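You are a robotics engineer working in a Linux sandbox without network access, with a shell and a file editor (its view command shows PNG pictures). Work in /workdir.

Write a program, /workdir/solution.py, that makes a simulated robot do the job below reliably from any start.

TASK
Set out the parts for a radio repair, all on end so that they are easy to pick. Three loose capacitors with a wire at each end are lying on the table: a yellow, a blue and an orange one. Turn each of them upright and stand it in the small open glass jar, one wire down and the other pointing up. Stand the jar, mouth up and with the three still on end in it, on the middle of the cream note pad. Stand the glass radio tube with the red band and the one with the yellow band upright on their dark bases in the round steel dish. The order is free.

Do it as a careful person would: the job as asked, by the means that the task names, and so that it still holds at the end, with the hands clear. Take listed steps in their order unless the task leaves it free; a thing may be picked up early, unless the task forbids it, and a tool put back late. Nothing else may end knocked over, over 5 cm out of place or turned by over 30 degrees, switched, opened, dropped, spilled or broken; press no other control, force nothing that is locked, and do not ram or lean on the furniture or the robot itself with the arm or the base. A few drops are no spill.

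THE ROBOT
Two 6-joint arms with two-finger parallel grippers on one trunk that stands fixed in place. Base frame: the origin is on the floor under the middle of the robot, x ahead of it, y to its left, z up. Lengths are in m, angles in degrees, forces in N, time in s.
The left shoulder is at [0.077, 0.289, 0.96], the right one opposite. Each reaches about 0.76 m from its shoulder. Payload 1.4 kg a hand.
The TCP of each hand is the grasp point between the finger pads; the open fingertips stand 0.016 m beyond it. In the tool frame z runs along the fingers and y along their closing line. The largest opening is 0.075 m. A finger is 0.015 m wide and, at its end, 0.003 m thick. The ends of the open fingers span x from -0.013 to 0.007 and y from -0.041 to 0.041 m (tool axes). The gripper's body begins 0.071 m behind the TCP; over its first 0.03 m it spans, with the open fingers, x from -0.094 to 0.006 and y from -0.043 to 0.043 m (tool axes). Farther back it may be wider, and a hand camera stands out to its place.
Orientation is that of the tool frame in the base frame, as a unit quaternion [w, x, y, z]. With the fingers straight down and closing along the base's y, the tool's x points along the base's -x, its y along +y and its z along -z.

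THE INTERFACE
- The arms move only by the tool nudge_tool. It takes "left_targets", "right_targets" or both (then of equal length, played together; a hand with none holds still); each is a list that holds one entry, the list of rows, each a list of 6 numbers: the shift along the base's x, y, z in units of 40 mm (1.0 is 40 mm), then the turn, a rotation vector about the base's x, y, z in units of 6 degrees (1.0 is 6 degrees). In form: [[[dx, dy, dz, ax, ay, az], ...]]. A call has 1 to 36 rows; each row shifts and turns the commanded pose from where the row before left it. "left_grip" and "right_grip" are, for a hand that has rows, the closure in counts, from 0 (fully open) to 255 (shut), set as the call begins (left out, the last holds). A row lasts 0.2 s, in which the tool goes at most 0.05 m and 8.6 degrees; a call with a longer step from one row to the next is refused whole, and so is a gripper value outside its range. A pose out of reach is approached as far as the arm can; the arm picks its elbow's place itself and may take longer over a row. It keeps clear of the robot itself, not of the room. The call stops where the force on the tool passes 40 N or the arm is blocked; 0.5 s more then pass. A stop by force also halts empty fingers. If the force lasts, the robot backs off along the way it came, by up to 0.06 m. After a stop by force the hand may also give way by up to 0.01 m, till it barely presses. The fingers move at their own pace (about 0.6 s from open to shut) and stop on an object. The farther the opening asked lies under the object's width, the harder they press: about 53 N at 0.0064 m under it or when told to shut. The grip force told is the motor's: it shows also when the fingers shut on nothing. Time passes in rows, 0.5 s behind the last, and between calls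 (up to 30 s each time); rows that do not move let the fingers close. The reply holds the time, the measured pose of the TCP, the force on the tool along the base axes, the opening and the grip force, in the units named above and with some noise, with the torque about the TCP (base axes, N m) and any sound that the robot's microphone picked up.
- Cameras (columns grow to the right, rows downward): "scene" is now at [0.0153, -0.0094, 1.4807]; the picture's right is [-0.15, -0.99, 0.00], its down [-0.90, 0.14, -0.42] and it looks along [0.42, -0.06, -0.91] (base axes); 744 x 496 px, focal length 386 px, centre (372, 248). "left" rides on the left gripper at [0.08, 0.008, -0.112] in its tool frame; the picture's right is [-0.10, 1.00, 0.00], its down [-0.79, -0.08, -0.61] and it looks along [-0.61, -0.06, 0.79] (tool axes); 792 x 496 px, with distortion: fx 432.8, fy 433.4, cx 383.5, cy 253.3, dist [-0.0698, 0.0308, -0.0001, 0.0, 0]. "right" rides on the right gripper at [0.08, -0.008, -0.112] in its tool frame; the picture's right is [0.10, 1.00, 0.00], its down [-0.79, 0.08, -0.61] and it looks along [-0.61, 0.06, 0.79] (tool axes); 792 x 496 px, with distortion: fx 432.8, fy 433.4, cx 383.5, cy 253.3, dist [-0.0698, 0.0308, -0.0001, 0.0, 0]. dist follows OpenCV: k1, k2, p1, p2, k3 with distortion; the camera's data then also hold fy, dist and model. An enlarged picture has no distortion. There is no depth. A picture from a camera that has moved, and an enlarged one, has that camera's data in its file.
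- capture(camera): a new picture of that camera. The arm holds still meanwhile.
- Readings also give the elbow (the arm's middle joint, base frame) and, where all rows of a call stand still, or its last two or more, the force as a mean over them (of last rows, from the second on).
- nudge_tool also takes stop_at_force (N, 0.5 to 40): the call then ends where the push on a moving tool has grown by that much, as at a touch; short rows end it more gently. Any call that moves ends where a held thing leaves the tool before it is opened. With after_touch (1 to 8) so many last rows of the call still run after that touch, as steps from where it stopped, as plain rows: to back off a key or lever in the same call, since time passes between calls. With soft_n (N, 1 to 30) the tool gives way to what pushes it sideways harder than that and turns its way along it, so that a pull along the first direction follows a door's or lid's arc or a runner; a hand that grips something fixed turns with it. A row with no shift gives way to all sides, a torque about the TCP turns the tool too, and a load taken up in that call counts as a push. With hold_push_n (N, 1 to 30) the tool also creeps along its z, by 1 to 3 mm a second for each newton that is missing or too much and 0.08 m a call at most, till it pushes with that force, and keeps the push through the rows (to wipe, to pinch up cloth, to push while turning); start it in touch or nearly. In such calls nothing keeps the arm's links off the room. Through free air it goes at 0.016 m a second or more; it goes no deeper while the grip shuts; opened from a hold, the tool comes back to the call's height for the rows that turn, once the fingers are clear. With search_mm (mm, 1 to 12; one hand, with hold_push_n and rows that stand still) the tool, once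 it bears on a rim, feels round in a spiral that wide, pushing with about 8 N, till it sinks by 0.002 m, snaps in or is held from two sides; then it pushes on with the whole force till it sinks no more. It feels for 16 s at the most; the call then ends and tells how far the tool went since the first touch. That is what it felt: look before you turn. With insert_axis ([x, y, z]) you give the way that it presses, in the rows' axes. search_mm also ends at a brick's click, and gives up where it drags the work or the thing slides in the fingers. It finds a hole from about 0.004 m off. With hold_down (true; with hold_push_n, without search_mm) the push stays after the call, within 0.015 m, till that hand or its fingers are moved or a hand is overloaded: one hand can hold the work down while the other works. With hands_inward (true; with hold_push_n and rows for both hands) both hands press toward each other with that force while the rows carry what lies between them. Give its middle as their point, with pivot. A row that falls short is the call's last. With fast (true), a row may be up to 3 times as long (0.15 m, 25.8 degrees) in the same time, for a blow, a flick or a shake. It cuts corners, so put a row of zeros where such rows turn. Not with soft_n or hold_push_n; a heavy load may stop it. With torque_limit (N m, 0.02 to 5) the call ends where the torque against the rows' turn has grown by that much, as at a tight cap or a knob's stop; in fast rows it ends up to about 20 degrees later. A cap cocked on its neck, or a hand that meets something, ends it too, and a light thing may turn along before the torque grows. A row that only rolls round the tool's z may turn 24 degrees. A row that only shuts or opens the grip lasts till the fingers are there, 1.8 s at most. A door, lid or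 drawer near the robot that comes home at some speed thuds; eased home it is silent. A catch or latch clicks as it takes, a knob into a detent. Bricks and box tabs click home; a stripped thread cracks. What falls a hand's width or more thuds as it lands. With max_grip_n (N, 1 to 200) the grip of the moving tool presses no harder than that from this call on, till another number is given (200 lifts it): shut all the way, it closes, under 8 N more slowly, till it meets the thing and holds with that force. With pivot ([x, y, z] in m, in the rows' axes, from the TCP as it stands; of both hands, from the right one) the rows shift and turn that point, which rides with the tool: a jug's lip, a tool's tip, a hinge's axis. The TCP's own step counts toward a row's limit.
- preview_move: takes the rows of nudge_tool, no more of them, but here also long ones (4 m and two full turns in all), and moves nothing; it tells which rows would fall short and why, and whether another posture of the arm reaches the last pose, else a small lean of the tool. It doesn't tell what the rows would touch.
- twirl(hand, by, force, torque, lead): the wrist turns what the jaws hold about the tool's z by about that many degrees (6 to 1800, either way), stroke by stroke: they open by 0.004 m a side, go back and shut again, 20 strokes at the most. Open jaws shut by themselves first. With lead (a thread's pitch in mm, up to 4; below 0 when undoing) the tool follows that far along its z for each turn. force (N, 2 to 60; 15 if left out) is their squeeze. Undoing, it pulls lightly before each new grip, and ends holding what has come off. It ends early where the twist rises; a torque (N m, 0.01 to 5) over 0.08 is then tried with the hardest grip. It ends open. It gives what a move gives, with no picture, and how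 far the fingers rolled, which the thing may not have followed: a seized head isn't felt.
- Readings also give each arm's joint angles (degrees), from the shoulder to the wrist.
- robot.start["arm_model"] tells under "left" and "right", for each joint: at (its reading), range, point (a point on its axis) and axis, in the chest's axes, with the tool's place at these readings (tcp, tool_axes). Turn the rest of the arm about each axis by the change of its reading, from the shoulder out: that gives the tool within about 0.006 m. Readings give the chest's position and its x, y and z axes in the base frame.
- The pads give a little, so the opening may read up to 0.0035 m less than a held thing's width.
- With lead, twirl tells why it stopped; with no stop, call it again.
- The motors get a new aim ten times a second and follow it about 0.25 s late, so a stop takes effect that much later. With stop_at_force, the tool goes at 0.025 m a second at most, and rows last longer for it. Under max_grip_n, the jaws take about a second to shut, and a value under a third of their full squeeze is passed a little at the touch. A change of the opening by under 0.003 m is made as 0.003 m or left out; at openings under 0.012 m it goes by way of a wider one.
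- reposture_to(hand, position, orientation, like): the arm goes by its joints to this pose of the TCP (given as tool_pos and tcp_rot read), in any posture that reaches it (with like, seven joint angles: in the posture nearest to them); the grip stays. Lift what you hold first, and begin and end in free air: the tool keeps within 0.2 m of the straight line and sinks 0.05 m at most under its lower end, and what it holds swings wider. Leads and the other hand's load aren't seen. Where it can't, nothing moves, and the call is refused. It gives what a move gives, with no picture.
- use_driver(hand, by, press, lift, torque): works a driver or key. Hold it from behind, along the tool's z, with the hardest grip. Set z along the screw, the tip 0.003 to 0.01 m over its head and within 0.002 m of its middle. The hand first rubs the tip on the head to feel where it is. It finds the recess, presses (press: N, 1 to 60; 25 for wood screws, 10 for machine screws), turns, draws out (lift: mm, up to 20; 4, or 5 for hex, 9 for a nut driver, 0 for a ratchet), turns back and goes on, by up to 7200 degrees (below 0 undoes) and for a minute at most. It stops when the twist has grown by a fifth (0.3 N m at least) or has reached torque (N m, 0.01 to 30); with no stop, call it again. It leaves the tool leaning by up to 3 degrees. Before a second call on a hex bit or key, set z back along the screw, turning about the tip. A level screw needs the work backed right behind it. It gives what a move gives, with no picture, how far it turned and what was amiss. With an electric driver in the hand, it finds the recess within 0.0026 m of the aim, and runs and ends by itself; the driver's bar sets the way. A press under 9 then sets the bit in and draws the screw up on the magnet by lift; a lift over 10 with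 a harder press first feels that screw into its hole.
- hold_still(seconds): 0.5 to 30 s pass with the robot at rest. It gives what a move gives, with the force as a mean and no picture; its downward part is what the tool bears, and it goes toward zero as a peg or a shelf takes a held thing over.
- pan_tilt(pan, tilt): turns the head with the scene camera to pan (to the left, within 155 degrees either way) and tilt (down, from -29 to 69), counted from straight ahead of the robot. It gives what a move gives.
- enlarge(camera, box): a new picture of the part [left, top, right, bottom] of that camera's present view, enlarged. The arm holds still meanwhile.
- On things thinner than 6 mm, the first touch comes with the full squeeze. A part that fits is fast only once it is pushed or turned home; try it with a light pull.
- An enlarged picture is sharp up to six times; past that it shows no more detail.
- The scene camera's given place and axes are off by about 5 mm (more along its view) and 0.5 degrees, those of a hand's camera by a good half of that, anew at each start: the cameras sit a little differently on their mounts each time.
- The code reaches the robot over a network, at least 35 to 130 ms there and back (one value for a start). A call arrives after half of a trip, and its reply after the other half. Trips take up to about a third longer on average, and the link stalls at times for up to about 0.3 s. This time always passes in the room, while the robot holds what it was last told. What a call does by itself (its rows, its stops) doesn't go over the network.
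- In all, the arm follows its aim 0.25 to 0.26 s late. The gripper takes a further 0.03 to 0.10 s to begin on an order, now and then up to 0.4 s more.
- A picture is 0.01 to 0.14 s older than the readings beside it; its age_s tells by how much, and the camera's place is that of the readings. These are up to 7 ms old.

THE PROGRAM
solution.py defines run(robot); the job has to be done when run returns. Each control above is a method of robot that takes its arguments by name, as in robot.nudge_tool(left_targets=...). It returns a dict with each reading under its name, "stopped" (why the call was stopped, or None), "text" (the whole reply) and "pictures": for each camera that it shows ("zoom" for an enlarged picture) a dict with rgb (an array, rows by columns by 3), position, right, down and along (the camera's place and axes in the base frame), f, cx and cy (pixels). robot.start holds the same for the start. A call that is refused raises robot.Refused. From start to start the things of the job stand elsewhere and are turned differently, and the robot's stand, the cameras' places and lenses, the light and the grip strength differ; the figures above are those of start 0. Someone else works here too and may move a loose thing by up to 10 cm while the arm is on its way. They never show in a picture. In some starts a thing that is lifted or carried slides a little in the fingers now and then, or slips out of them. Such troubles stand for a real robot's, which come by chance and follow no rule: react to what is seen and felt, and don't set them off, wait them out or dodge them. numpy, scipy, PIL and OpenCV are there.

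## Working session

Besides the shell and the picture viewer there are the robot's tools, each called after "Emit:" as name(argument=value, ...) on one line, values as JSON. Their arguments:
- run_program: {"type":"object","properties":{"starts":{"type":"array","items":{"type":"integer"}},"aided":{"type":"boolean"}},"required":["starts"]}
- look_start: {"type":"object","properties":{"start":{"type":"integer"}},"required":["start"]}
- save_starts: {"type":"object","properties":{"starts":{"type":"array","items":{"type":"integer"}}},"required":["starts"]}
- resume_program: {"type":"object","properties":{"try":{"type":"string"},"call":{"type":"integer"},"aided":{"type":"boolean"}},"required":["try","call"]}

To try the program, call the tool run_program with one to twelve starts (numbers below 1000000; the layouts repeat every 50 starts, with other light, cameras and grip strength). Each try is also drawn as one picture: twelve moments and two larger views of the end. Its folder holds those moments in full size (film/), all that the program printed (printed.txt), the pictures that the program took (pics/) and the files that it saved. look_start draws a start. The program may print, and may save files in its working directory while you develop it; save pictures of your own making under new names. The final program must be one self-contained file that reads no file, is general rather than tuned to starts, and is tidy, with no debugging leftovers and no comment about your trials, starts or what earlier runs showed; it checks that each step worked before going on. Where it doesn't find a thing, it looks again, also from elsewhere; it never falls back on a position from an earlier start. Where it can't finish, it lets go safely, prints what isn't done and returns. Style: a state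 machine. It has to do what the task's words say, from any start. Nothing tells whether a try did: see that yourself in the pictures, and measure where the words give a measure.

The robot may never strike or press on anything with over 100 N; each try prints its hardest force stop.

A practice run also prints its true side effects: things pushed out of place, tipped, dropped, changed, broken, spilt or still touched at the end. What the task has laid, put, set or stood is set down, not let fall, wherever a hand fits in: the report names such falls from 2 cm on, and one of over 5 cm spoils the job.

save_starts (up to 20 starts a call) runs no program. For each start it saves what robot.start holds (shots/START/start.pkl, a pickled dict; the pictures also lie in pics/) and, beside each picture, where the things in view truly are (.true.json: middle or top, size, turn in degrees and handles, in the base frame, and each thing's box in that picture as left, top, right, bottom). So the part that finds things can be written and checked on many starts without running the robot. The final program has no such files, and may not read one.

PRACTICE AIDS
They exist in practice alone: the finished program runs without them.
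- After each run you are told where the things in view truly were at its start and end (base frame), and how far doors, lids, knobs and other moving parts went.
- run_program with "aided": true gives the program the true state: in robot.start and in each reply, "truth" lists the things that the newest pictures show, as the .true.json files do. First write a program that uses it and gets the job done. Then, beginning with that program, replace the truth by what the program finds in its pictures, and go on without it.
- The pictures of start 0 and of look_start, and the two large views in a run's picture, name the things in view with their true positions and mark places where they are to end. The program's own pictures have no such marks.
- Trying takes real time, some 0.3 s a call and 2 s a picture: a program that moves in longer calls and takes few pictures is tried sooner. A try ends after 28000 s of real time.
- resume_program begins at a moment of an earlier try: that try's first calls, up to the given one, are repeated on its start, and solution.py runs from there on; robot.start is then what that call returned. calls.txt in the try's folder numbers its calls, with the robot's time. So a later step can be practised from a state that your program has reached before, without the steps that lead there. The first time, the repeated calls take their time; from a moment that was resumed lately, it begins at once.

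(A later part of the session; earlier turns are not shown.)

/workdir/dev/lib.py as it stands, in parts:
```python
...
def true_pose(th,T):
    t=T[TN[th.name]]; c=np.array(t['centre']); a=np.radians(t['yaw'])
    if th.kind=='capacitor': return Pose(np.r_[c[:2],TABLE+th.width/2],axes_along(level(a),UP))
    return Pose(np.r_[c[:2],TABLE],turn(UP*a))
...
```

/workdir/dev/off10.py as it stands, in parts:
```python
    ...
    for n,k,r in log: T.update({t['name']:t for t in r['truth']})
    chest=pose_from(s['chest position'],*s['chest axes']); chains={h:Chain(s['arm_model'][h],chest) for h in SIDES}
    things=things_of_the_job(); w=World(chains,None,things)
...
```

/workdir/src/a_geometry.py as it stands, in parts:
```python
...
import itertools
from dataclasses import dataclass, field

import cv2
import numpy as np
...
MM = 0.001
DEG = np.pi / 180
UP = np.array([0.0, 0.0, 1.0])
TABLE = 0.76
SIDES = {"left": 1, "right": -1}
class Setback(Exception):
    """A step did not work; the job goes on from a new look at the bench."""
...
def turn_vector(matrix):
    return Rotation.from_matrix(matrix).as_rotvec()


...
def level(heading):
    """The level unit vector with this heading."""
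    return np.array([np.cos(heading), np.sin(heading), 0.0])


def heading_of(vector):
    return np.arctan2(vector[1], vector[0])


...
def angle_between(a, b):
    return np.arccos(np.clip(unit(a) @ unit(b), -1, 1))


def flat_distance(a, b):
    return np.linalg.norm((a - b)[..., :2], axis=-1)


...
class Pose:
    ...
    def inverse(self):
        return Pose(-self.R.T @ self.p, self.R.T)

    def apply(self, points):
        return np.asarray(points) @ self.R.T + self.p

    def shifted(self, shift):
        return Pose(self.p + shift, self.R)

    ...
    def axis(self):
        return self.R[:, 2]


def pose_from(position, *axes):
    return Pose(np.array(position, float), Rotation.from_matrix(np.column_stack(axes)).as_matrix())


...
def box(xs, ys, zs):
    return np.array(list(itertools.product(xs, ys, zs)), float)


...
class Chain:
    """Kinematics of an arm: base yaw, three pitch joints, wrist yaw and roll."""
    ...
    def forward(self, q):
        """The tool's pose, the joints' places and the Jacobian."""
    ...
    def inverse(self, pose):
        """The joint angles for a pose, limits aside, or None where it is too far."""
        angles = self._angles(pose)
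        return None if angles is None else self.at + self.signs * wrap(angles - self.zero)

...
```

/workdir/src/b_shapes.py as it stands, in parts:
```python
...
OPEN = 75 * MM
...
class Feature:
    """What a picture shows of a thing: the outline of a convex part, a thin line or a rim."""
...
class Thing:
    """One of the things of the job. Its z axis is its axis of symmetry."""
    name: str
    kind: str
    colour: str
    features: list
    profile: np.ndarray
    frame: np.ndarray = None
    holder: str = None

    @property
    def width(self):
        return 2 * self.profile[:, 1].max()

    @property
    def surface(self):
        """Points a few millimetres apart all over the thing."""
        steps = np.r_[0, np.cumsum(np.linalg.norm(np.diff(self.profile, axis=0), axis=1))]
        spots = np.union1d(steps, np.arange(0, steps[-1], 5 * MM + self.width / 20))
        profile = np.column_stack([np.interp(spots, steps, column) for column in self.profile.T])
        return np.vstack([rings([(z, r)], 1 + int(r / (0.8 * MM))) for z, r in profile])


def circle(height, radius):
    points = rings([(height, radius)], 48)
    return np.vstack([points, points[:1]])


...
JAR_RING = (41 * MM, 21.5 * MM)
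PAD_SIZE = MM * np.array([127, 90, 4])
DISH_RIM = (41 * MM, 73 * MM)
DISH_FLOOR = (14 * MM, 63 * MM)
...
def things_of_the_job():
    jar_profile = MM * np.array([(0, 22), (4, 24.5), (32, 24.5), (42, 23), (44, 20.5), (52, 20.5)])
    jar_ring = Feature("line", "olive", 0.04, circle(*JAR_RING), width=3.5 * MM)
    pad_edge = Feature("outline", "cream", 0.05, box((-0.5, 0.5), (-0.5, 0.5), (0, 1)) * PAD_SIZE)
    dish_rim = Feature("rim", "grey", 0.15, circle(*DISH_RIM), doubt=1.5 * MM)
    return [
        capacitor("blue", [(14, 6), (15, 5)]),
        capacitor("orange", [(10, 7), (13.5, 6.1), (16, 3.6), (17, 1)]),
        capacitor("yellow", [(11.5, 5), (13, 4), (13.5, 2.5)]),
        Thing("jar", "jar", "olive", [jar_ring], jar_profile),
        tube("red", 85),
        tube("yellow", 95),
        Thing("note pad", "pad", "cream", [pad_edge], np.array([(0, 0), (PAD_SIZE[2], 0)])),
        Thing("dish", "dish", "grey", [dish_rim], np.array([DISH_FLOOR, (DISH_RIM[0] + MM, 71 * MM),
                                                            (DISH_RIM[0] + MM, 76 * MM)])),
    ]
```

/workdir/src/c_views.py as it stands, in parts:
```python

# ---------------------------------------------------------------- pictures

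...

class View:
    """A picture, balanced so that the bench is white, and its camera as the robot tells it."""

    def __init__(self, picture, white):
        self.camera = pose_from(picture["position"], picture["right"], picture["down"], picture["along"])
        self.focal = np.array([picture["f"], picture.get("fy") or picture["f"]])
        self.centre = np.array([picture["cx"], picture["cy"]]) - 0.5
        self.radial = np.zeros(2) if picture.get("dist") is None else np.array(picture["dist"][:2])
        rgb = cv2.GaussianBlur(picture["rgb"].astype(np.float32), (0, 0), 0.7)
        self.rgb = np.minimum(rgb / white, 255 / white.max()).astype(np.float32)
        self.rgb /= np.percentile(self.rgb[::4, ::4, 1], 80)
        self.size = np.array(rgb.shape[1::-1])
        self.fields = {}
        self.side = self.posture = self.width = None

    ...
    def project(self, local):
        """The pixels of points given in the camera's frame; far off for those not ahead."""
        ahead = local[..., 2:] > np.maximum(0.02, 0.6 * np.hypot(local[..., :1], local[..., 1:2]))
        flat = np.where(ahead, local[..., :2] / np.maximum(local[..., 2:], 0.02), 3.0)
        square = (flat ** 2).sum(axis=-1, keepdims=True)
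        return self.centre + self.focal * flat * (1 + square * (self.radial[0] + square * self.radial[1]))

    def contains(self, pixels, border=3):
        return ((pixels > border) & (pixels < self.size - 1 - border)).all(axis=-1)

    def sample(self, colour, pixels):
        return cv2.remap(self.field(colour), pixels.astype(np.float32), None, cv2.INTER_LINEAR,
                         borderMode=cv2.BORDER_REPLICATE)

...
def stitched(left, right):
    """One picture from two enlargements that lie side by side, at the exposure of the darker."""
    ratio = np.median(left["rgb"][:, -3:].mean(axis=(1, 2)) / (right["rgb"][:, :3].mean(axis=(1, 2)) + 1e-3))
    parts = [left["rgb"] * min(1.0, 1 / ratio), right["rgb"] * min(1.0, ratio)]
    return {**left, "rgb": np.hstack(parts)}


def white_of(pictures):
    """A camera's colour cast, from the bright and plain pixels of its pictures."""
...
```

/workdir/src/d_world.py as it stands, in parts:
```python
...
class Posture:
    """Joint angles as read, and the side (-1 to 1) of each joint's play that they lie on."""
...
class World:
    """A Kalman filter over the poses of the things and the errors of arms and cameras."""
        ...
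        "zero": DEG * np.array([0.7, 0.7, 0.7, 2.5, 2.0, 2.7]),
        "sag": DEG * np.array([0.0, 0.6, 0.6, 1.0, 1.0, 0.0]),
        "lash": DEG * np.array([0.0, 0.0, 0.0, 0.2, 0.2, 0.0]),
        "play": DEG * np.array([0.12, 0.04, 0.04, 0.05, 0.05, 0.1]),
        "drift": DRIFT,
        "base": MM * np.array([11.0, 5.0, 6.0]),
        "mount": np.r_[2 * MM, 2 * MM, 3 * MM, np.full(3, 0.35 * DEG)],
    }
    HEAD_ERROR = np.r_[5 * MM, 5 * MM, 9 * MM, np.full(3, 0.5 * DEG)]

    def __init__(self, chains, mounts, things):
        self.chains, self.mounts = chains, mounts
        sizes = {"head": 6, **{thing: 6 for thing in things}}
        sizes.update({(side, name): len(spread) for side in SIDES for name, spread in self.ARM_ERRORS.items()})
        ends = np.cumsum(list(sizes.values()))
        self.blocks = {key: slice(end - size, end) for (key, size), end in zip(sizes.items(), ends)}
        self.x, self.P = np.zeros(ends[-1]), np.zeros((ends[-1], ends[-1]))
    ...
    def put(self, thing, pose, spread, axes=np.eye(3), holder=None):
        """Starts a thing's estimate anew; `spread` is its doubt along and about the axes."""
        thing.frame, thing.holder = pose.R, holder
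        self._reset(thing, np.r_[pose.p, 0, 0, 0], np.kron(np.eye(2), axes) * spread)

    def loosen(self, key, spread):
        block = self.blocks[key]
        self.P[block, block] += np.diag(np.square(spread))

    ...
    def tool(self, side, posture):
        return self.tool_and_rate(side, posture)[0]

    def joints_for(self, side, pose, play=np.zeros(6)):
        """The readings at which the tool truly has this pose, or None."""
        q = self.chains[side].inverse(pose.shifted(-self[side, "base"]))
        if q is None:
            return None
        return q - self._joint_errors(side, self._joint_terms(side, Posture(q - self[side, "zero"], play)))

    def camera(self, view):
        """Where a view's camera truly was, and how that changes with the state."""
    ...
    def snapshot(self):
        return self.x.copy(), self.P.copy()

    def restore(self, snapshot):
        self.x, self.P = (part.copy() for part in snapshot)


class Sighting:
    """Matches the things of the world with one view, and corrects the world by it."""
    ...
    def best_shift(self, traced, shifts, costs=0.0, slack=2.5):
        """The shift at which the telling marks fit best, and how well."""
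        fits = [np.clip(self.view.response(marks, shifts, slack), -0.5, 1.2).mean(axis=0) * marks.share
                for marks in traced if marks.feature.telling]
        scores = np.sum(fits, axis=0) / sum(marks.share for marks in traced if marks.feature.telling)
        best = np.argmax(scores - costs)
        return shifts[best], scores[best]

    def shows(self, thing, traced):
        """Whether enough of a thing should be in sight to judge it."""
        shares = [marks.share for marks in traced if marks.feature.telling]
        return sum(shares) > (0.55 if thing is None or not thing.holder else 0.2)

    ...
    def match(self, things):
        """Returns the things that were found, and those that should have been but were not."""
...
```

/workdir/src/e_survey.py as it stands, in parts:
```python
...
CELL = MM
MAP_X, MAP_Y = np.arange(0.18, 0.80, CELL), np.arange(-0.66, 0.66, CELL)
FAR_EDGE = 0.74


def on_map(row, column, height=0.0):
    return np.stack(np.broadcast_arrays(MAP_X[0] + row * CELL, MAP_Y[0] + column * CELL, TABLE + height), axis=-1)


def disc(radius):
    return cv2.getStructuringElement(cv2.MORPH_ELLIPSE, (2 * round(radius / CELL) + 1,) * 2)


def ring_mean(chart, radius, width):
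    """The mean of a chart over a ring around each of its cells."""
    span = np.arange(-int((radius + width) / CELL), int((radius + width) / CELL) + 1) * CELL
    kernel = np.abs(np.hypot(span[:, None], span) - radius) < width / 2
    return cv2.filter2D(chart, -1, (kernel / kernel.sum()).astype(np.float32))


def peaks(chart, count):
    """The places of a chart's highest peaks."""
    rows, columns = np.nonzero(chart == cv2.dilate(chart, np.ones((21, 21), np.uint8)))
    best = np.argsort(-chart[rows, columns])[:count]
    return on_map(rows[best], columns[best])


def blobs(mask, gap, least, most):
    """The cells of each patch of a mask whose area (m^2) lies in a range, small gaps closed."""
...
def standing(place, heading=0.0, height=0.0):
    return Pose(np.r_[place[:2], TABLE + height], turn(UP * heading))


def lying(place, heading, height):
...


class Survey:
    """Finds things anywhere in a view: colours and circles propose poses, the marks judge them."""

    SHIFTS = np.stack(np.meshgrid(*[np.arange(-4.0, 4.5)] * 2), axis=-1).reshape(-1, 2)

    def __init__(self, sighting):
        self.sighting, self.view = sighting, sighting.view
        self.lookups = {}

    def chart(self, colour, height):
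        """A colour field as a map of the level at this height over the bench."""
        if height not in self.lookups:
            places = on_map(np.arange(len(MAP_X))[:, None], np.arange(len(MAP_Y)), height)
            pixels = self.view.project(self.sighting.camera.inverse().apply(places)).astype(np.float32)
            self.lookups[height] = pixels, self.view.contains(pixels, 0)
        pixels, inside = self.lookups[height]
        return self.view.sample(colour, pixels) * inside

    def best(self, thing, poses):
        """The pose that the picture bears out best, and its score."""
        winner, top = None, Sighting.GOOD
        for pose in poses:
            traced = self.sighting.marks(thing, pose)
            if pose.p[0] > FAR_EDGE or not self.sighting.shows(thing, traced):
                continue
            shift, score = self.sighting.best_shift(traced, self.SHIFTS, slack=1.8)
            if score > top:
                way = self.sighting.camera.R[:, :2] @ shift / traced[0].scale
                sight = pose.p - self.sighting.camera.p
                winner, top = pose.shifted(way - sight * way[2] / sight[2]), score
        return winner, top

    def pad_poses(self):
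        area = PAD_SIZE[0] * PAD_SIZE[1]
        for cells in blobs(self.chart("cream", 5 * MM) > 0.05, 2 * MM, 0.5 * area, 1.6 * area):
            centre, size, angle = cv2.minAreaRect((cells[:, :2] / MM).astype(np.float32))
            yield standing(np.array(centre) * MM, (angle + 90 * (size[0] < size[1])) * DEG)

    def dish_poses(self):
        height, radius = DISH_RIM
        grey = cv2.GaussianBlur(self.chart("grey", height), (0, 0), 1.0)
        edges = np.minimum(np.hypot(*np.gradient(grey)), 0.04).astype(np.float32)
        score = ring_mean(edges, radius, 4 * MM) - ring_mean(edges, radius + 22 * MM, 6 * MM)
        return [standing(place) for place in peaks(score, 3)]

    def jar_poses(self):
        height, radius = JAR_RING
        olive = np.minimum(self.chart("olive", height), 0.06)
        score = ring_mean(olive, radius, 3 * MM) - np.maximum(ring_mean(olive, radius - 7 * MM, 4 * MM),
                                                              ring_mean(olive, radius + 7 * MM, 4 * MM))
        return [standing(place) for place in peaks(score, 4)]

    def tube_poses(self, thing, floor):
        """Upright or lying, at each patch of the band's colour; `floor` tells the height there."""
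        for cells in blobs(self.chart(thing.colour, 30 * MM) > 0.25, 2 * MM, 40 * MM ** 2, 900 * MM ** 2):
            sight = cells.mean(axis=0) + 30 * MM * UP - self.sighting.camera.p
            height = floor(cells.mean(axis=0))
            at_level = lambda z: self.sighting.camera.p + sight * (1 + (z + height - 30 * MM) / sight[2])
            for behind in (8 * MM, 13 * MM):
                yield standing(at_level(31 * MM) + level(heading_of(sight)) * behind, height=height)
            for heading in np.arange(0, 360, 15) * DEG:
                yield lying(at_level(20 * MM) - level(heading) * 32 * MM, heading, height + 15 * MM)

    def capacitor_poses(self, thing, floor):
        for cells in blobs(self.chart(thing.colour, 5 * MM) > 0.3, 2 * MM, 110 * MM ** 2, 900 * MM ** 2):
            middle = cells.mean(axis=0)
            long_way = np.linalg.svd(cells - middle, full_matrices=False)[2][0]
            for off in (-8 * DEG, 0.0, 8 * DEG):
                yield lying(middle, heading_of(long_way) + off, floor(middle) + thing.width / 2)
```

View /workdir/v.png

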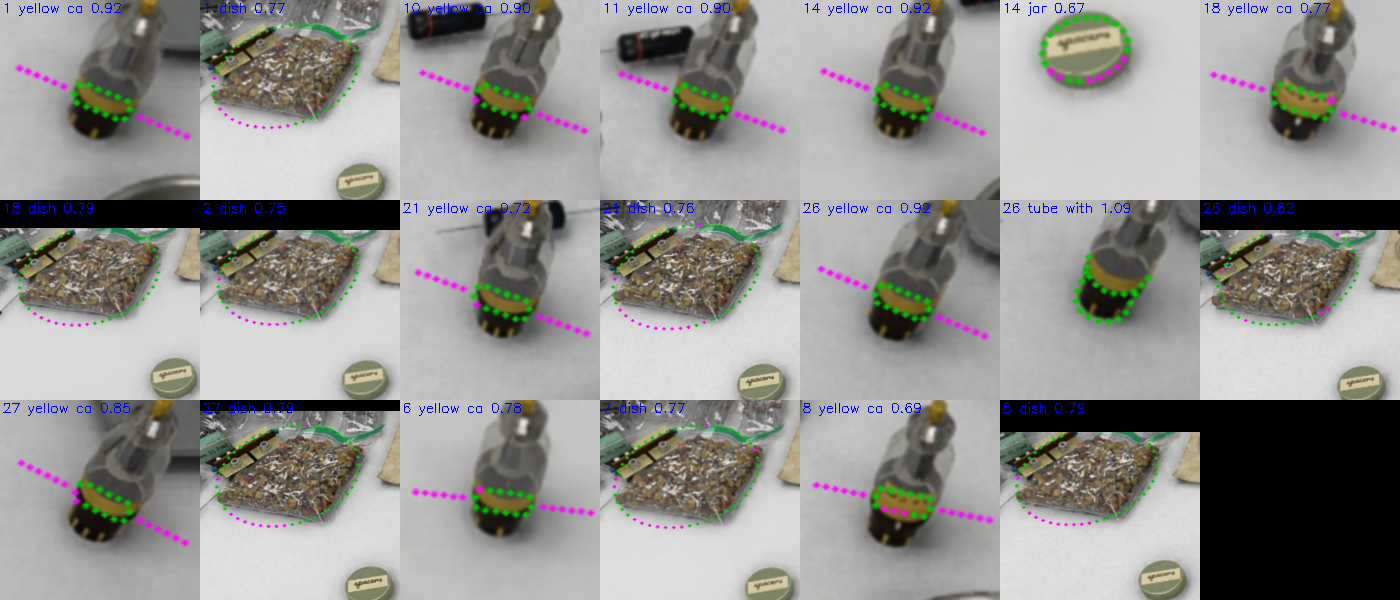

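```bash
cd /workdir && python3 - <<'E'
s=open('src/e_survey.py').read()
s=s[:s.index("class Survey:")]+'''class Survey:
    """Finds things anywhere in a view: colours and circles propose poses, the marks judge them."""

    SHIFTS = np.stack(np.meshgrid(*[np.arange(-4.0, 4.5)] * 2), axis=-1).reshape(-1, 2)
    SURE = {"pad": 0.75, "dish": 0.6, "jar": 0.75, "tube": 0.68, "capacitor": 0.75}

    def __init__(self, sighting):
        self.sighting, self.view = sighting, sighting.view
        self.lookups = {}

    def chart(self, colour, height):
        """A colour field as a map of the level at this height over the bench."""
        if height not in self.lookups:
            places = on_map(np.arange(len(MAP_X))[:, None], np.arange(len(MAP_Y)), height)
            pixels = self.view.project(self.sighting.camera.inverse().apply(places)).astype(np.float32)
            self.lookups[height] = pixels, self.view.contains(pixels, 0)
        pixels, inside = self.lookups[height]
        return self.view.sample(colour, pixels) * inside

    def edges(self, height):
        grey = cv2.GaussianBlur(self.chart("grey", height), (0, 0), 0.8)
        return np.hypot(*np.gradient(grey)).astype(np.float32)

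    def shade(self, clouds, height, margin):
        """The cells of the map at this height that the clouds of points cover in this view."""
        eye, mask = self.sighting.camera.p, np.zeros((len(MAP_X), len(MAP_Y)), np.uint8)
        for cloud in clouds:
            cast = eye + (cloud - eye) * (TABLE + height - eye[2]) / np.minimum(cloud[:, 2:] - eye[2], -MM)
            cv2.fillConvexPoly(mask, cv2.convexHull(cell_of(cast)[:, ::-1].copy()), 1)
        return cv2.dilate(mask, disc(margin)) > 0

    def best(self, thing, poses):
        """The pose that the picture bears out best, or None, and its score."""
        winner, top = None, self.SURE[thing.kind]
        for pose in poses:
            traced = self.sighting.marks(thing, pose)
            if pose.p[0] > FAR_EDGE or not self.sighting.shows(thing, traced):
                continue
            shift, score = self.sighting.best_shift(traced, self.SHIFTS, slack=1.8)
            if score > top:
                way = self.sighting.camera.R[:, :2] @ shift / traced[0].scale
                sight = pose.p - self.sighting.camera.p
                winner, top = pose.shifted(way - sight * way[2] / sight[2]), score
        return winner, top

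    def find_pad(self, thing):
        area, poses = PAD_SIZE[0] * PAD_SIZE[1], []
        for cells in blobs(self.chart("cream", LOW) > 0.05, 2 * MM, 0.5 * area, 1.6 * area):
            centre, size, angle = cv2.minAreaRect((cells[:, :2] / MM).astype(np.float32))
            poses.append(standing(np.array(centre) * MM, (angle + 90 * (size[0] < size[1])) * DEG))
        return self.best(thing, poses)[0]

    def find_dish(self, thing):
        height, radius = DISH_RIM
        edges = np.minimum(self.edges(height), 0.04)
        score = (ring_mean(edges, radius, 4 * MM) - ring_mean(edges, radius + 22 * MM, 6 * MM)
                 - ring_mean(np.maximum(self.chart("cream", height), 0), 0.7 * radius, 0.4 * radius))
        return self.best(thing, [standing(place) for place in peaks(score, 2)])[0]

    def find_jar(self, thing, floor):
        height, radius = JAR_RING
        olive = np.minimum(self.chart("olive", height), 0.06)
        score = ring_mean(olive, radius, 3 * MM) - np.maximum(ring_mean(olive, radius - 7 * MM, 4 * MM),
                                                              ring_mean(olive, radius + 7 * MM, 4 * MM))
        return self.best(thing, [standing(place, height=floor(place)) for place in peaks(score, 4)])[0]

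    def find_tube(self, thing, floor):
        """Upright or lying, at each patch of the band's colour; `floor` tells the height there."""
        eye, upright, fallen = self.sighting.camera.p, [], []
        for cells in blobs(self.chart(thing.colour, 30 * MM) > 0.25, 2 * MM, 40 * MM ** 2, 900 * MM ** 2):
            middle = cells.mean(axis=0) + 30 * MM * UP
            height, sight = floor(middle), middle - eye
            band, low_band = (middle + sight * (height + rise) / sight[2] for rise in (MM, -10 * MM))
            upright += [standing(band + level(heading_of(sight)) * behind, height=height)
                        for behind in (8 * MM, 13 * MM)]
            fallen += [lying(low_band - level(heading) * 32 * MM, heading, height + 15 * MM)
                       for heading in np.arange(0, 360, 15) * DEG]
        (upright, upright_score), (fallen, fallen_score) = self.best(thing, upright), self.best(thing, fallen)
        return fallen if upright is None or fallen_score > upright_score + 0.15 else upright

    def find_capacitor(self, thing, floor, taken):
        """A lying capacitor, anywhere but in front of the `taken` clouds."""
        mask = (self.chart(thing.colour, LOW) > 0.3) & ~self.shade(taken, LOW, MM)
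        poses = []
        for cells in blobs(mask, 2 * MM, 110 * MM ** 2, 900 * MM ** 2):
            middle = cells.mean(axis=0)
            long_way = np.linalg.svd(cells - middle, full_matrices=False)[2][0]
            poses += [lying(middle, heading_of(long_way) + off, floor(middle) + thing.width / 2)
                      for off in (-8 * DEG, 0.0, 8 * DEG)]
        return self.best(thing, poses)[0]

    def clutter(self, known):
        """Points on whatever else lies on the bench, and each cell's distance from it or the edge."""
        bright = cv2.morphologyEx((self.chart("grey", LOW) > 0.72).astype(np.uint8), cv2.MORPH_OPEN, disc(8 * MM))
        outlines = cv2.findContours(bright, cv2.RETR_EXTERNAL, cv2.CHAIN_APPROX_SIMPLE)[0]
        bench = cv2.fillConvexPoly(np.zeros_like(bright), cv2.convexHull(max(outlines, key=cv2.contourArea)), 1)
        bench = cv2.erode(bench, disc(18 * MM))
        foreign = (self.edges(LOW) > 0.045) & (bench > 0) & ~self.shade(known, LOW, 6 * MM)
        foreign = cv2.morphologyEx(foreign.astype(np.uint8), cv2.MORPH_CLOSE, disc(4 * MM))
        outlines = cv2.findContours(foreign, cv2.RETR_EXTERNAL, cv2.CHAIN_APPROX_SIMPLE)[0]
        foreign = cv2.drawContours(np.zeros_like(foreign), [o for o in outlines if cv2.arcLength(o, True) > 30],
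                                   -1, 1, cv2.FILLED)
        girth = cv2.dilate(cv2.distanceTransform(foreign, cv2.DIST_L2, 3), disc(8 * MM)) * CELL
        rows, columns = np.nonzero(foreign[::4, ::4])
        heights = np.clip(1.5 * girth[::4, ::4][rows, columns], 4 * MM, 32 * MM)
        points = np.vstack([on_map(4 * rows, 4 * columns, heights * part) for part in (0.4, 1.0)])
        return points, cv2.distanceTransform(bench & (1 - foreign), cv2.DIST_L2, 3) * CELL
'''
s=s.replace("FAR_EDGE = 0.74\n","FAR_EDGE = 0.74\nLOW = 5 * MM\n")
s=s.replace("def disc(radius):",'''def cell_of(points):
    return np.round((points[..., :2] - [MAP_X[0], MAP_Y[0]]) / CELL).clip(-5000, 5000).astype(np.int32)


def disc(radius):''')
open('src/e_survey.py','w').write(s)
s=open('src/d_world.py').read()
s=s.replace("np.r_[5 * MM, 5 * MM, 9 * MM, np.full(3, 0.5 * DEG)]","np.r_[5 * MM, 5 * MM, 10 * MM, np.full(3, 0.6 * DEG)]")
open('src/d_world.py','w').write(s)
s=open('src/b_shapes.py').read()
s=s.replace('''    @property
    def surface(self):
        """Points a few millimetres apart all over the thing."""
''','''    @cached_property
    def surface(self):
        """Points a few millimetres apart all over the thing."""
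        if self.kind == "pad":
            return box(np.linspace(-0.5, 0.5, 16), np.linspace(-0.5, 0.5, 12), (1,)) * PAD_SIZE
''').replace("np.arange(0, steps[-1], 5 * MM + self.width / 20)","np.arange(0, steps[-1], 3 * MM + self.width / 20)")
s=s.replace("np.array([DISH_FLOOR, (DISH_RIM[0] + MM, 71 * MM),\n                                                            (DISH_RIM[0] + MM, 76 * MM)])),","dish_profile),")
s=s.replace('''    dish_rim = Feature(''','''    dish_profile = MM * np.array([(14, 63), (42, 71), (42, 75), (0, 67)])
    dish_rim = Feature(''')
open('src/b_shapes.py','w').write(s)
s=open('src/a_geometry.py').read()
s=s.replace("from dataclasses import dataclass, field\n","from dataclasses import dataclass\nfrom functools import cached_property\n")
open('src/a_geometry.py','w').write(s)
E
cat > src/f_arm.py <<'E'


# ---------------------------------------------------------------- moving an arm

FAST, CAREFUL, GENTLE = 30 * MM, 12 * MM, 4 * MM


def tool_as_read(reply, side):
    quaternion = np.roll(reply[f"{side}_tcp_rot"], -1)
    return Pose(np.array(reply[f"{side}_tool_pos"]), Rotation.from_quat(quaternion).as_matrix())


class Arm:
    """Moves one arm. Each joint is led by its friction, so that it comes to rest where it should."""

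    FRICTION = DEG * np.array([0.14, 0.55, 0.4, 0.22, 0.26, 0.22])
    STILL = [[0.0] * 6]

    def __init__(self, robot, side, chain, world):
        self.robot, self.side, self.chain, self.world = robot, side, chain, world
        self.slack = np.zeros(6)
        self._read(robot.start)

    def _read(self, reply):
        self.q = self.chain.inverse(tool_as_read(reply, self.side))
        if self.q is None:
            self.q = np.radians(reply[f"{self.side}_joint angles"])[self.chain.moving]
        self.width = reply[f"{self.side}_width"]

    @property
    def posture(self):
        return Posture(self.q, np.clip(self.slack / self.FRICTION, -1, 1))

    @property
    def pose(self):
        return self.world.tool(self.side, self.posture)

    def _nudge(self, rows, **options):
        try:
            reply = self.robot.nudge_tool(**{f"{self.side}_targets": [rows]}, **options)
        except self.robot.Refused as refusal:
            raise Setback(f"the {self.side} arm refused a move: {refusal}") from refusal
        self._read(reply)
        if reply["stopped"]:
            self.slack = np.zeros(6)
            raise Setback(f"the {self.side} arm stopped: {reply['stopped']}")

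    def _paced(self, path, step):
        """The path, resampled to rows that set off and end softly."""
        poses = [self.chain.forward(q)[0] for q in path]
        efforts = [max(np.linalg.norm(b.p - a.p), np.linalg.norm(turn_vector(b.R @ a.R.T)) * FAST / (5 * DEG))
                   for a, b in zip(poses, poses[1:])]
        marks = np.r_[0, np.cumsum(efforts) + 1e-9]
        count = int(marks[-1] / step) + 2
        speeds = np.minimum(np.minimum(np.arange(1, count + 1), np.arange(count, 0, -1)) / 2, 1)
        spots = np.r_[0, np.cumsum(speeds)] / speeds.sum() * marks[-1]
        return np.column_stack([np.interp(spots, marks, joint) for joint in path.T])

    def follow(self, path, step, pressing=False):
        """Goes through these joint angles; raises a Setback where it is stopped or falls short."""
        path = self._paced(np.vstack([self.q, path]), step)
        moving = np.ptp(path, axis=0) > 0.06 * DEG
        commands = [self.chain.forward(self.q + self.slack)[0]]
        for before, after in zip(path, path[1:]):
            self.slack = np.where(moving & (after != before), self.FRICTION * np.sign(after - before), self.slack)
            commands.append(self.chain.forward(after + self.slack)[0])
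        rows = [np.r_[(b.p - a.p) / (40 * MM), turn_vector(b.R @ a.R.T) / (6 * DEG)].tolist()
                for a, b in zip(commands, commands[1:])] + 2 * self.STILL
        for first in range(0, len(rows), 36):
            self._nudge(rows[first:first + 36])
        self.slack += path[-1] - self.q
        if not pressing:
            self.slack = np.clip(self.slack, -self.FRICTION, self.FRICTION)
        if np.linalg.norm(self.chain.forward(path[-1])[0].p - self.chain.forward(self.q)[0].p) > 25 * MM:
            raise Setback(f"the {self.side} arm fell short of its aim")

    def line_to(self, pose, step, pressing=False):
        play = self.posture.play
        path = [self.world.joints_for(self.side, spot, play) for spot in self.pose.line_to(pose)]
        if any(q is None for q in path):
            raise Setback(f"the {self.side} arm cannot reach that far")
        self.follow(path, step, pressing)

    def settle_at(self, pose, step=CAREFUL, within=1.3 * MM):
        """Goes straight to a pose and takes out what is left of the error."""
        for _ in range(4):
            here = self.pose
            if np.linalg.norm(here.p - pose.p) < within and np.linalg.norm(turn_vector(here.R @ pose.R.T)) < DEG:
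                return
            self.line_to(pose, step)

    def touch_down(self, pose, reach=16 * MM):
        """Lowers the hand to a pose, and on past it, until it is held up; it then presses lightly."""
        for depth in np.arange(4 * MM, reach, 3 * MM):
            self.line_to(pose.shifted(-UP * depth), GENTLE, pressing=True)
            if self.pose.p[2] - (pose.p[2] - depth) > 2.5 * MM:
                return
        raise Setback(f"the {self.side} hand felt nothing under it")

    def open_to(self, width):
        closure = int(np.clip(round(255 * (1 - width / OPEN)), 0, 255))
        self._nudge(5 * self.STILL, **{f"{self.side}_grip": closure})

    def grip(self, force):
        self._nudge(9 * self.STILL, max_grip_n=force, **{f"{self.side}_grip": 255})
E
cat > src/g_bench.py <<'E'


# ---------------------------------------------------------------- the bench as it is seen

class Bench:
    """Takes the pictures and keeps what is known of the things."""

    SURVEY_FOCAL = 900
    HELD_DOUBT = np.r_[2.5 * MM, 0.4 * MM, 2.5 * MM, 0.7 * DEG, 4 * DEG, 0.7 * DEG]

    def __init__(self, robot):
        self.robot = robot
        start = robot.start
        chest = pose_from(start["chest position"], *start["chest axes"])
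        self.chains = {side: Chain(start["arm_model"][side], chest) for side in SIDES}
        self.mounts = {side: tool_as_read(start, side).inverse() @ camera_of(start["pictures"][side])
                       for side in SIDES}
        self.things = things_of_the_job()
        self.capacitors, self.tubes = self.things[:3], self.things[4:6]
        self.jar, self.pad, self.dish = self.things[3], self.things[6], self.things[7]
        self.world = World(self.chains, self.mounts, self.things)
        self.samples = {side: [start["pictures"][side]] for side in SIDES}
        self.head_white = None
        self.clutter, self.room = np.zeros((0, 3)), None

    # -- what is known

    def pose(self, thing):
        return self.world.pose(thing)

    def on_bench(self):
        return [thing for thing in self.things if thing.frame is not None and not thing.holder]

    def cloud(self, thing):
        return self.pose(thing).apply(thing.surface)

    def is_upright(self, thing):
        return abs(self.pose(thing).axis[2]) > 0.7

    def floor(self, place):
        """The height over the bench of what a thing at this place rests on."""
        if self.dish.frame is not None and flat_distance(place, self.pose(self.dish).p) < DISH_RIM[1]:
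            return DISH_FLOOR[0]
        if self.pad.frame is not None and (abs(self.pose(self.pad).inverse().apply(place)[:2]) < PAD_SIZE[:2] / 2).all():
            return PAD_SIZE[2]
        return 0.0

    def in_jar(self, thing):
        return (thing.kind == "capacitor" and thing in self.on_bench() and self.jar.frame is not None
                and self.is_upright(thing) and flat_distance(self.pose(thing).p, self.pose(self.jar).p) < 25 * MM)

    def rest(self, thing, pose, doubt=5 * MM):
        """Notes that a thing stands or lies at about this pose."""
        if abs(pose.axis[2]) > 0.7:
            self.world.put(thing, pose, np.r_[doubt, doubt, 0.2 * MM, 0.2 * DEG, 0.2 * DEG, 5 * DEG])
        else:
            pitch = 0.5 * DEG if thing.kind == "capacitor" else 3 * DEG
            self.world.put(thing, pose, np.r_[doubt, doubt, 0.3 * MM, pitch, pitch, 6 * DEG])

    # -- pictures

    def head_view(self):
        """The whole bench, from two enlargements of the head camera's picture."""
        scene = self.robot.start["pictures"]["scene"]
        height, width = np.array(scene["rgb"].shape[:2]) * scene["f"] / self.SURVEY_FOCAL
        tiles = [self.robot.enlarge(camera="scene", box=[left, scene["cy"] - height / 2, left + width,
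                                                         scene["cy"] + height / 2])["pictures"]["zoom"]
                 for left in (scene["cx"] - width, scene["cx"])]
        if self.head_white is None:
            self.head_white = white_of(tiles)
        return Sighting(self.world, View(stitched(*tiles), self.head_white))

    def hand_view(self, arm):
        picture = self.robot.capture(camera=arm.side)["pictures"][arm.side]
        if len(self.samples[arm.side]) < 5:
            self.samples[arm.side].append(picture)
        view = View(picture, white_of(self.samples[arm.side]))
        q = arm.chain.inverse(view.camera @ self.mounts[arm.side].inverse())
        view.side, view.width = arm.side, arm.width
        view.posture = Posture(arm.q if q is None else q, arm.posture.play)
        return Sighting(self.world, view)

    def look(self, arm, fingertips=False):
        """Corrects the estimate by a picture of the hand's camera; returns (found, missed)."""
        held = [thing for thing in self.things if thing.holder == arm.side]
        for thing in held:
            self.world.loosen(thing, self.HELD_DOUBT)
        return self.hand_view(arm).match(self.on_bench() + held + [None] * fingertips)

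    def find(self, survey, thing):
        if thing.kind == "pad":
            return survey.find_pad(thing)
        if thing.kind == "dish":
            return survey.find_dish(thing)
        if thing.kind == "jar":
            return survey.find_jar(thing, self.floor)
        if thing.kind == "tube":
            return survey.find_tube(thing, self.floor)
        taken = [self.cloud(tube) for tube in self.tubes if tube in self.on_bench()]
        return survey.find_capacitor(thing, self.floor, taken)

    def survey(self):
        """Looks the bench over with the head camera; returns the things that are not where they were."""
        sighting = self.head_view()
        before = self.world.snapshot()
        stayed, _ = sighting.match(self.on_bench())
        self.world.restore(before)
        survey = Survey(sighting)
        changed = [thing for thing in self.things[::-1] if thing not in stayed and not thing.holder]
        for thing in changed:
            if self.in_jar(thing):
                continue
            thing.frame = None
            pose = self.find(survey, thing)
            if pose is not None:
                self.rest(thing, pose)
        sighting.match(self.on_bench())
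        self.clutter, self.room = survey.clutter([self.cloud(thing) for thing in self.on_bench()])
        return changed
E
python3 - <<'E'
s=open('/workdir/src/c_views.py').read()
s=s.replace('''        self.camera = pose_from(picture["position"], picture["right"], picture["down"], picture["along"])
''','''        self.camera = camera_of(picture)
''').replace('''class View:''','''def camera_of(picture):
    return pose_from(picture["position"], picture["right"], picture["down"], picture["along"])


class View:''')
open('/workdir/src/c_views.py','w').write(s)
E
cat > dev/off11.py <<'E'
exec(open('/workdir/dev/lib.py').read())
class Fake:
    def __init__(s,run):
        s.start,log=pickle.load(open(run+'/log.pkl','rb')); s.z=[r for n,k,r in log if n=='enlarge']; s.i=0
        s.T={t['name']:t for t in s.start['truth']}
        for n,k,r in log: s.T.update({t['name']:t for t in r['truth']})
    def enlarge(s,**k): s.i+=1; return s.z[(s.i-1)%4]
if __name__=='__main__':
  ims=[]
  for run in sorted(glob.glob('runs/008_*')):
    r=Fake(run); b=Bench(r); t0=time.time(); b.survey(); t1=time.time()-t0; ch=b.survey()
    print(run,[t.name for t in ch],np.array([flat_distance(b.pose(t).p,true_pose(t,r.T).p)*1e3 if t.frame is not None else -1 for t in b.things]),np.array([min(a,180-a) for t in b.capacitors for a in [angle_between(b.pose(t).axis,true_pose(t,r.T).axis)/DEG]]),len(b.clutter),'%.1f'%t1)
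    im=cv2.cvtColor(np.clip(b.room*3000,0,200).astype(np.uint8),cv2.COLOR_GRAY2BGR)
    for p in b.clutter: cv2.circle(im,cell_of(p)[::-1].tolist(),2,(0,int((p[2]-TABLE)*7900),255),-1)
    for t in b.on_bench():
        for p in b.cloud(t): cv2.circle(im,cell_of(p)[::-1].tolist(),1,(255,100,0),-1)
    ims.append(cv2.resize(im[::-1,::-1],None,fx=.4,fy=.4,interpolation=cv2.INTER_AREA))
  cv2.imwrite('v.png',np.vstack([np.hstack(ims[i:i+3]) for i in range(0,12,3)]))
E
python3 dev/off11.py
```

```text
runs/008_start1 ['dish'] [ 5.   7.7  5.6  5.7  7.2 10.3  4.9 -1. ] [0.4 0.5 0.2] 5868 1.3
runs/008_start10 ['dish'] [ 4.6  5.4  5.3  5.8  6.4  8.3  3.  -1. ] [0.4 0.4 0. ] 2202 1.2
runs/008_start11 ['dish'] [10.6 10.7 12.1 11.6 11.  11.4 14.1 -1. ] [0.5 0.5 0.4] 1886 1.2
runs/008_start14 ['dish'] [ 6.5  8.7  6.8  5.4  8.1  9.6  5.1 -1. ] [0.3 0.6 0.4] 1648 1.1
runs/008_start18 ['dish'] [ 7.1  8.6 11.  10.  13.3 10.9  5.8 -1. ] [1.3 1.4 0.9] 2876 1.2
runs/008_start2 ['dish'] [10.6 12.9 11.9 14.6 13.1 14.6 10.3 -1. ] [1.  0.6 0.6] 4338 1.2
runs/008_start21 ['dish'] [ 7.   7.3  7.6  7.7  8.   7.7  8.  -1. ] [0.1 0.3 0.1] 6920 1.3
runs/008_start26 ['dish'] [13.4 13.1 13.5 13.9 13.1 13.4 14.6 -1. ] [0.4 0.1 0.4] 5134 1.1
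runs/008_start27 ['dish'] [12.9 12.5 14.6 13.9 14.3 16.  13.4 -1. ] [0.1 0.3 0.8] 6946 1.3
runs/008_start6 ['dish'] [ 1.8  2.2  0.8  2.4  2.2  3.1  2.6 -1. ] [0.6 0.7 0. ] 3800 1.1
runs/008_start7 ['dish'] [ 8.9  7.2  9.7  7.7  9.4  8.4 12.5 -1. ] [1.  0.1 0.6] 6002 1.2
runs/008_start8 ['dish'] [ 7.  10.1  7.6  8.5  9.8 11.9  6.3 -1. ] [0.4 0.1 0.8] 4448 1.1
```

View /workdir/v.png

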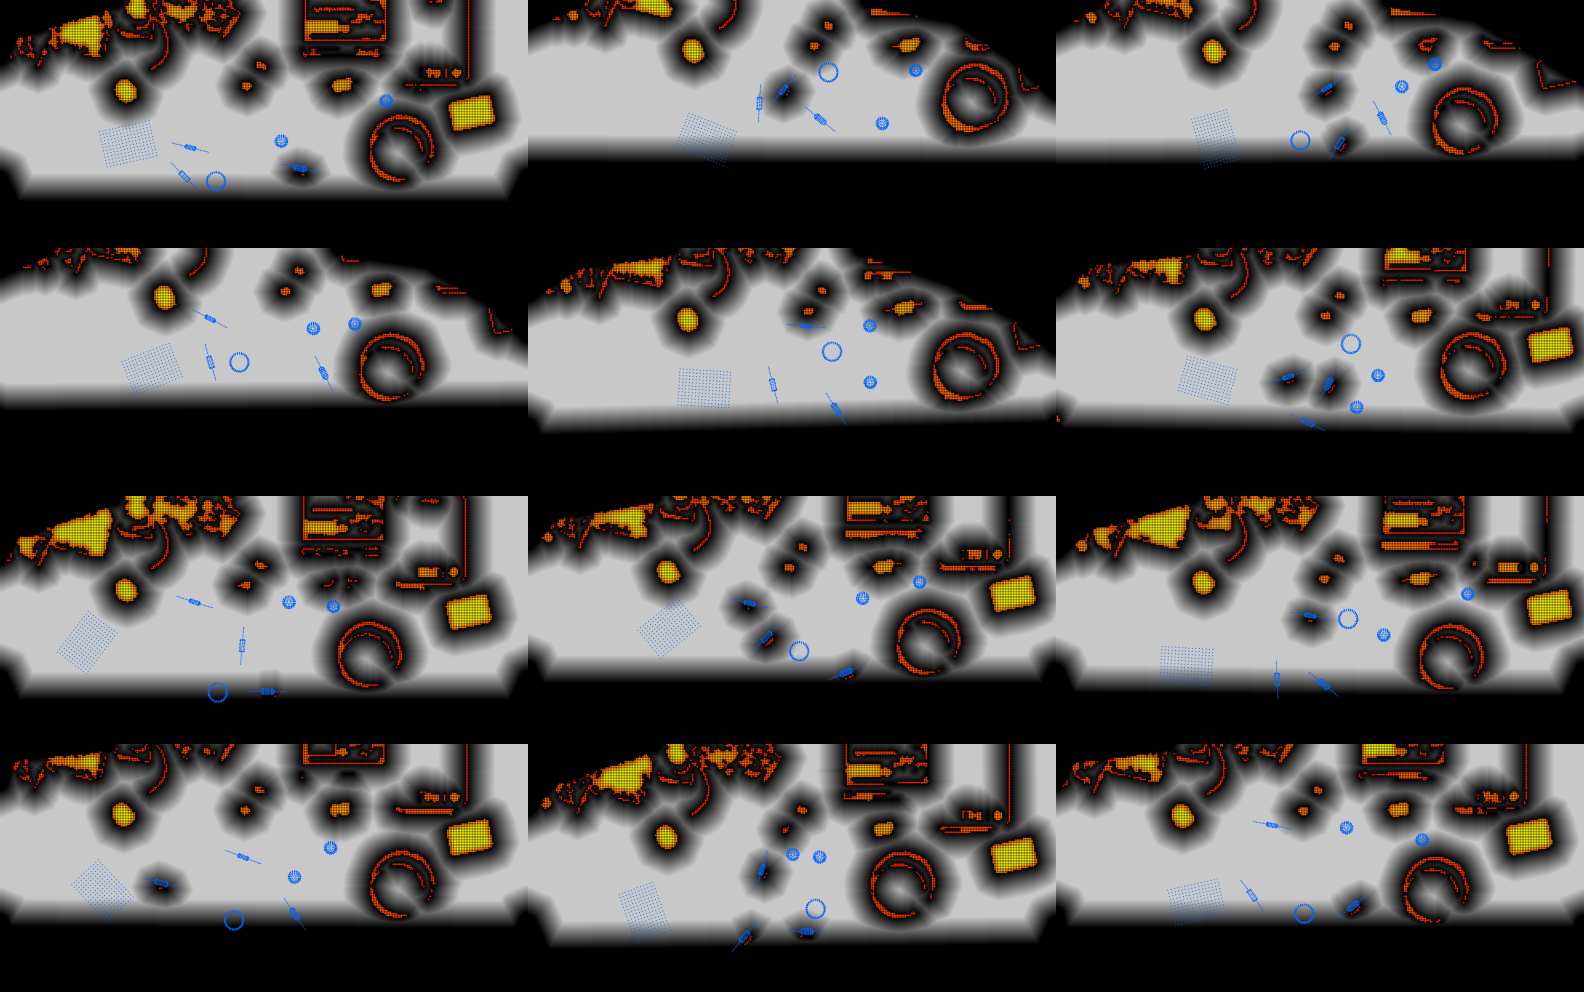

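```bash
cd /workdir && python3 - <<'E'
s=open('src/e_survey.py').read()
s=s.replace('''    rows, columns = np.nonzero(chart == cv2.dilate(chart, np.ones((21, 21), np.uint8)))
''','''    tops = chart == cv2.dilate(chart, np.ones((21, 21), np.uint8))
    rows, columns = np.nonzero(tops & (MAP_X < FAR_EDGE)[:, None])
''')
s=s.replace('''        score = (ring_mean(edges, radius, 4 * MM) - ring_mean(edges, radius + 22 * MM, 6 * MM)
                 - ring_mean(np.maximum(self.chart("cream", height), 0), 0.7 * radius, 0.4 * radius))
        return self.best(thing, [standing(place) for place in peaks(score, 2)])[0]''','''        tint = ring_mean(np.abs(self.chart("cream", height)), 0.7 * radius, 0.4 * radius)
        score = ring_mean(edges, radius, 4 * MM) - ring_mean(edges, radius + 22 * MM, 6 * MM) - tint / 2
        return self.best(thing, [standing(place) for place in peaks(score, 1)])[0]''')
s=s.replace('''        bright = cv2.morphologyEx((self.chart("grey", LOW) > 0.72).astype(np.uint8), cv2.MORPH_OPEN, disc(8 * MM))
''','''        grey = self.chart("grey", LOW)
        bright = cv2.morphologyEx((grey > 0.7).astype(np.uint8), cv2.MORPH_OPEN, disc(8 * MM))
''')
s=s.replace('''        bench = cv2.erode(bench, disc(18 * MM))
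        foreign = (self.edges(LOW) > 0.045) & (bench > 0) & ~self.shade(known, LOW, 6 * MM)
''','''        bench = cv2.erode(np.maximum.accumulate(bench, axis=0), disc(18 * MM))
        foreign = ((self.edges(LOW) > 0.045) & ~self.shade(known, LOW, 10 * MM)
                   | (grey < 0.6) & ~self.shade(known, LOW, 25 * MM)) & (bench > 0)
''')
open('src/e_survey.py','w').write(s)
E
python3 dev/off11.py
```

```text
runs/008_start1 ['dish'] [ 5.   7.7  5.6  5.7  7.2 10.3  4.9 -1. ] [0.4 0.5 0.2] 19424 1.3
runs/008_start10 ['dish'] [ 4.6  5.4  5.3  5.8  6.4  8.3  3.  -1. ] [0.4 0.4 0. ] 10804 1.1
runs/008_start11 ['dish'] [10.6 10.7 12.1 11.6 11.  11.4 14.1 -1. ] [0.5 0.5 0.4] 10142 1.1
runs/008_start14 ['dish'] [ 6.5  8.7  6.8  5.4  8.1  9.6  5.1 -1. ] [0.3 0.6 0.4] 10204 1.1
runs/008_start18 ['dish'] [ 7.1  8.6 11.  10.  13.3 10.9  5.8 -1. ] [1.3 1.4 0.9] 15056 1.2
runs/008_start2 ['dish'] [10.6 12.8 11.9 14.5 13.  14.4 10.4 16.6] [1.  0.6 0.6] 12404 1.2
runs/008_start21 ['dish'] [ 7.   7.3  7.6  7.7  8.   7.7  8.  -1. ] [0.1 0.3 0.1] 20782 1.3
runs/008_start26 ['dish'] [13.4 13.1 13.5 13.9 13.1 13.4 14.6 -1. ] [0.4 0.1 0.4] 16240 1.2
runs/008_start27 ['dish'] [12.9 12.5 14.6 13.9 14.3 16.  13.4 -1. ] [0.1 0.3 0.8] 19696 1.3
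runs/008_start6 ['dish'] [ 1.8  2.2  0.8  2.4  2.2  3.1  2.6 -1. ] [0.6 0.7 0. ] 14168 1.2
runs/008_start7 ['dish'] [ 8.9  7.2  9.7  7.7  9.4  8.4 12.5 -1. ] [1.  0.1 0.6] 20412 1.4
runs/008_start8 ['dish'] [ 7.  10.1  7.6  8.5  9.8 11.9  6.3 -1. ] [0.4 0.1 0.8] 14908 1.2
```

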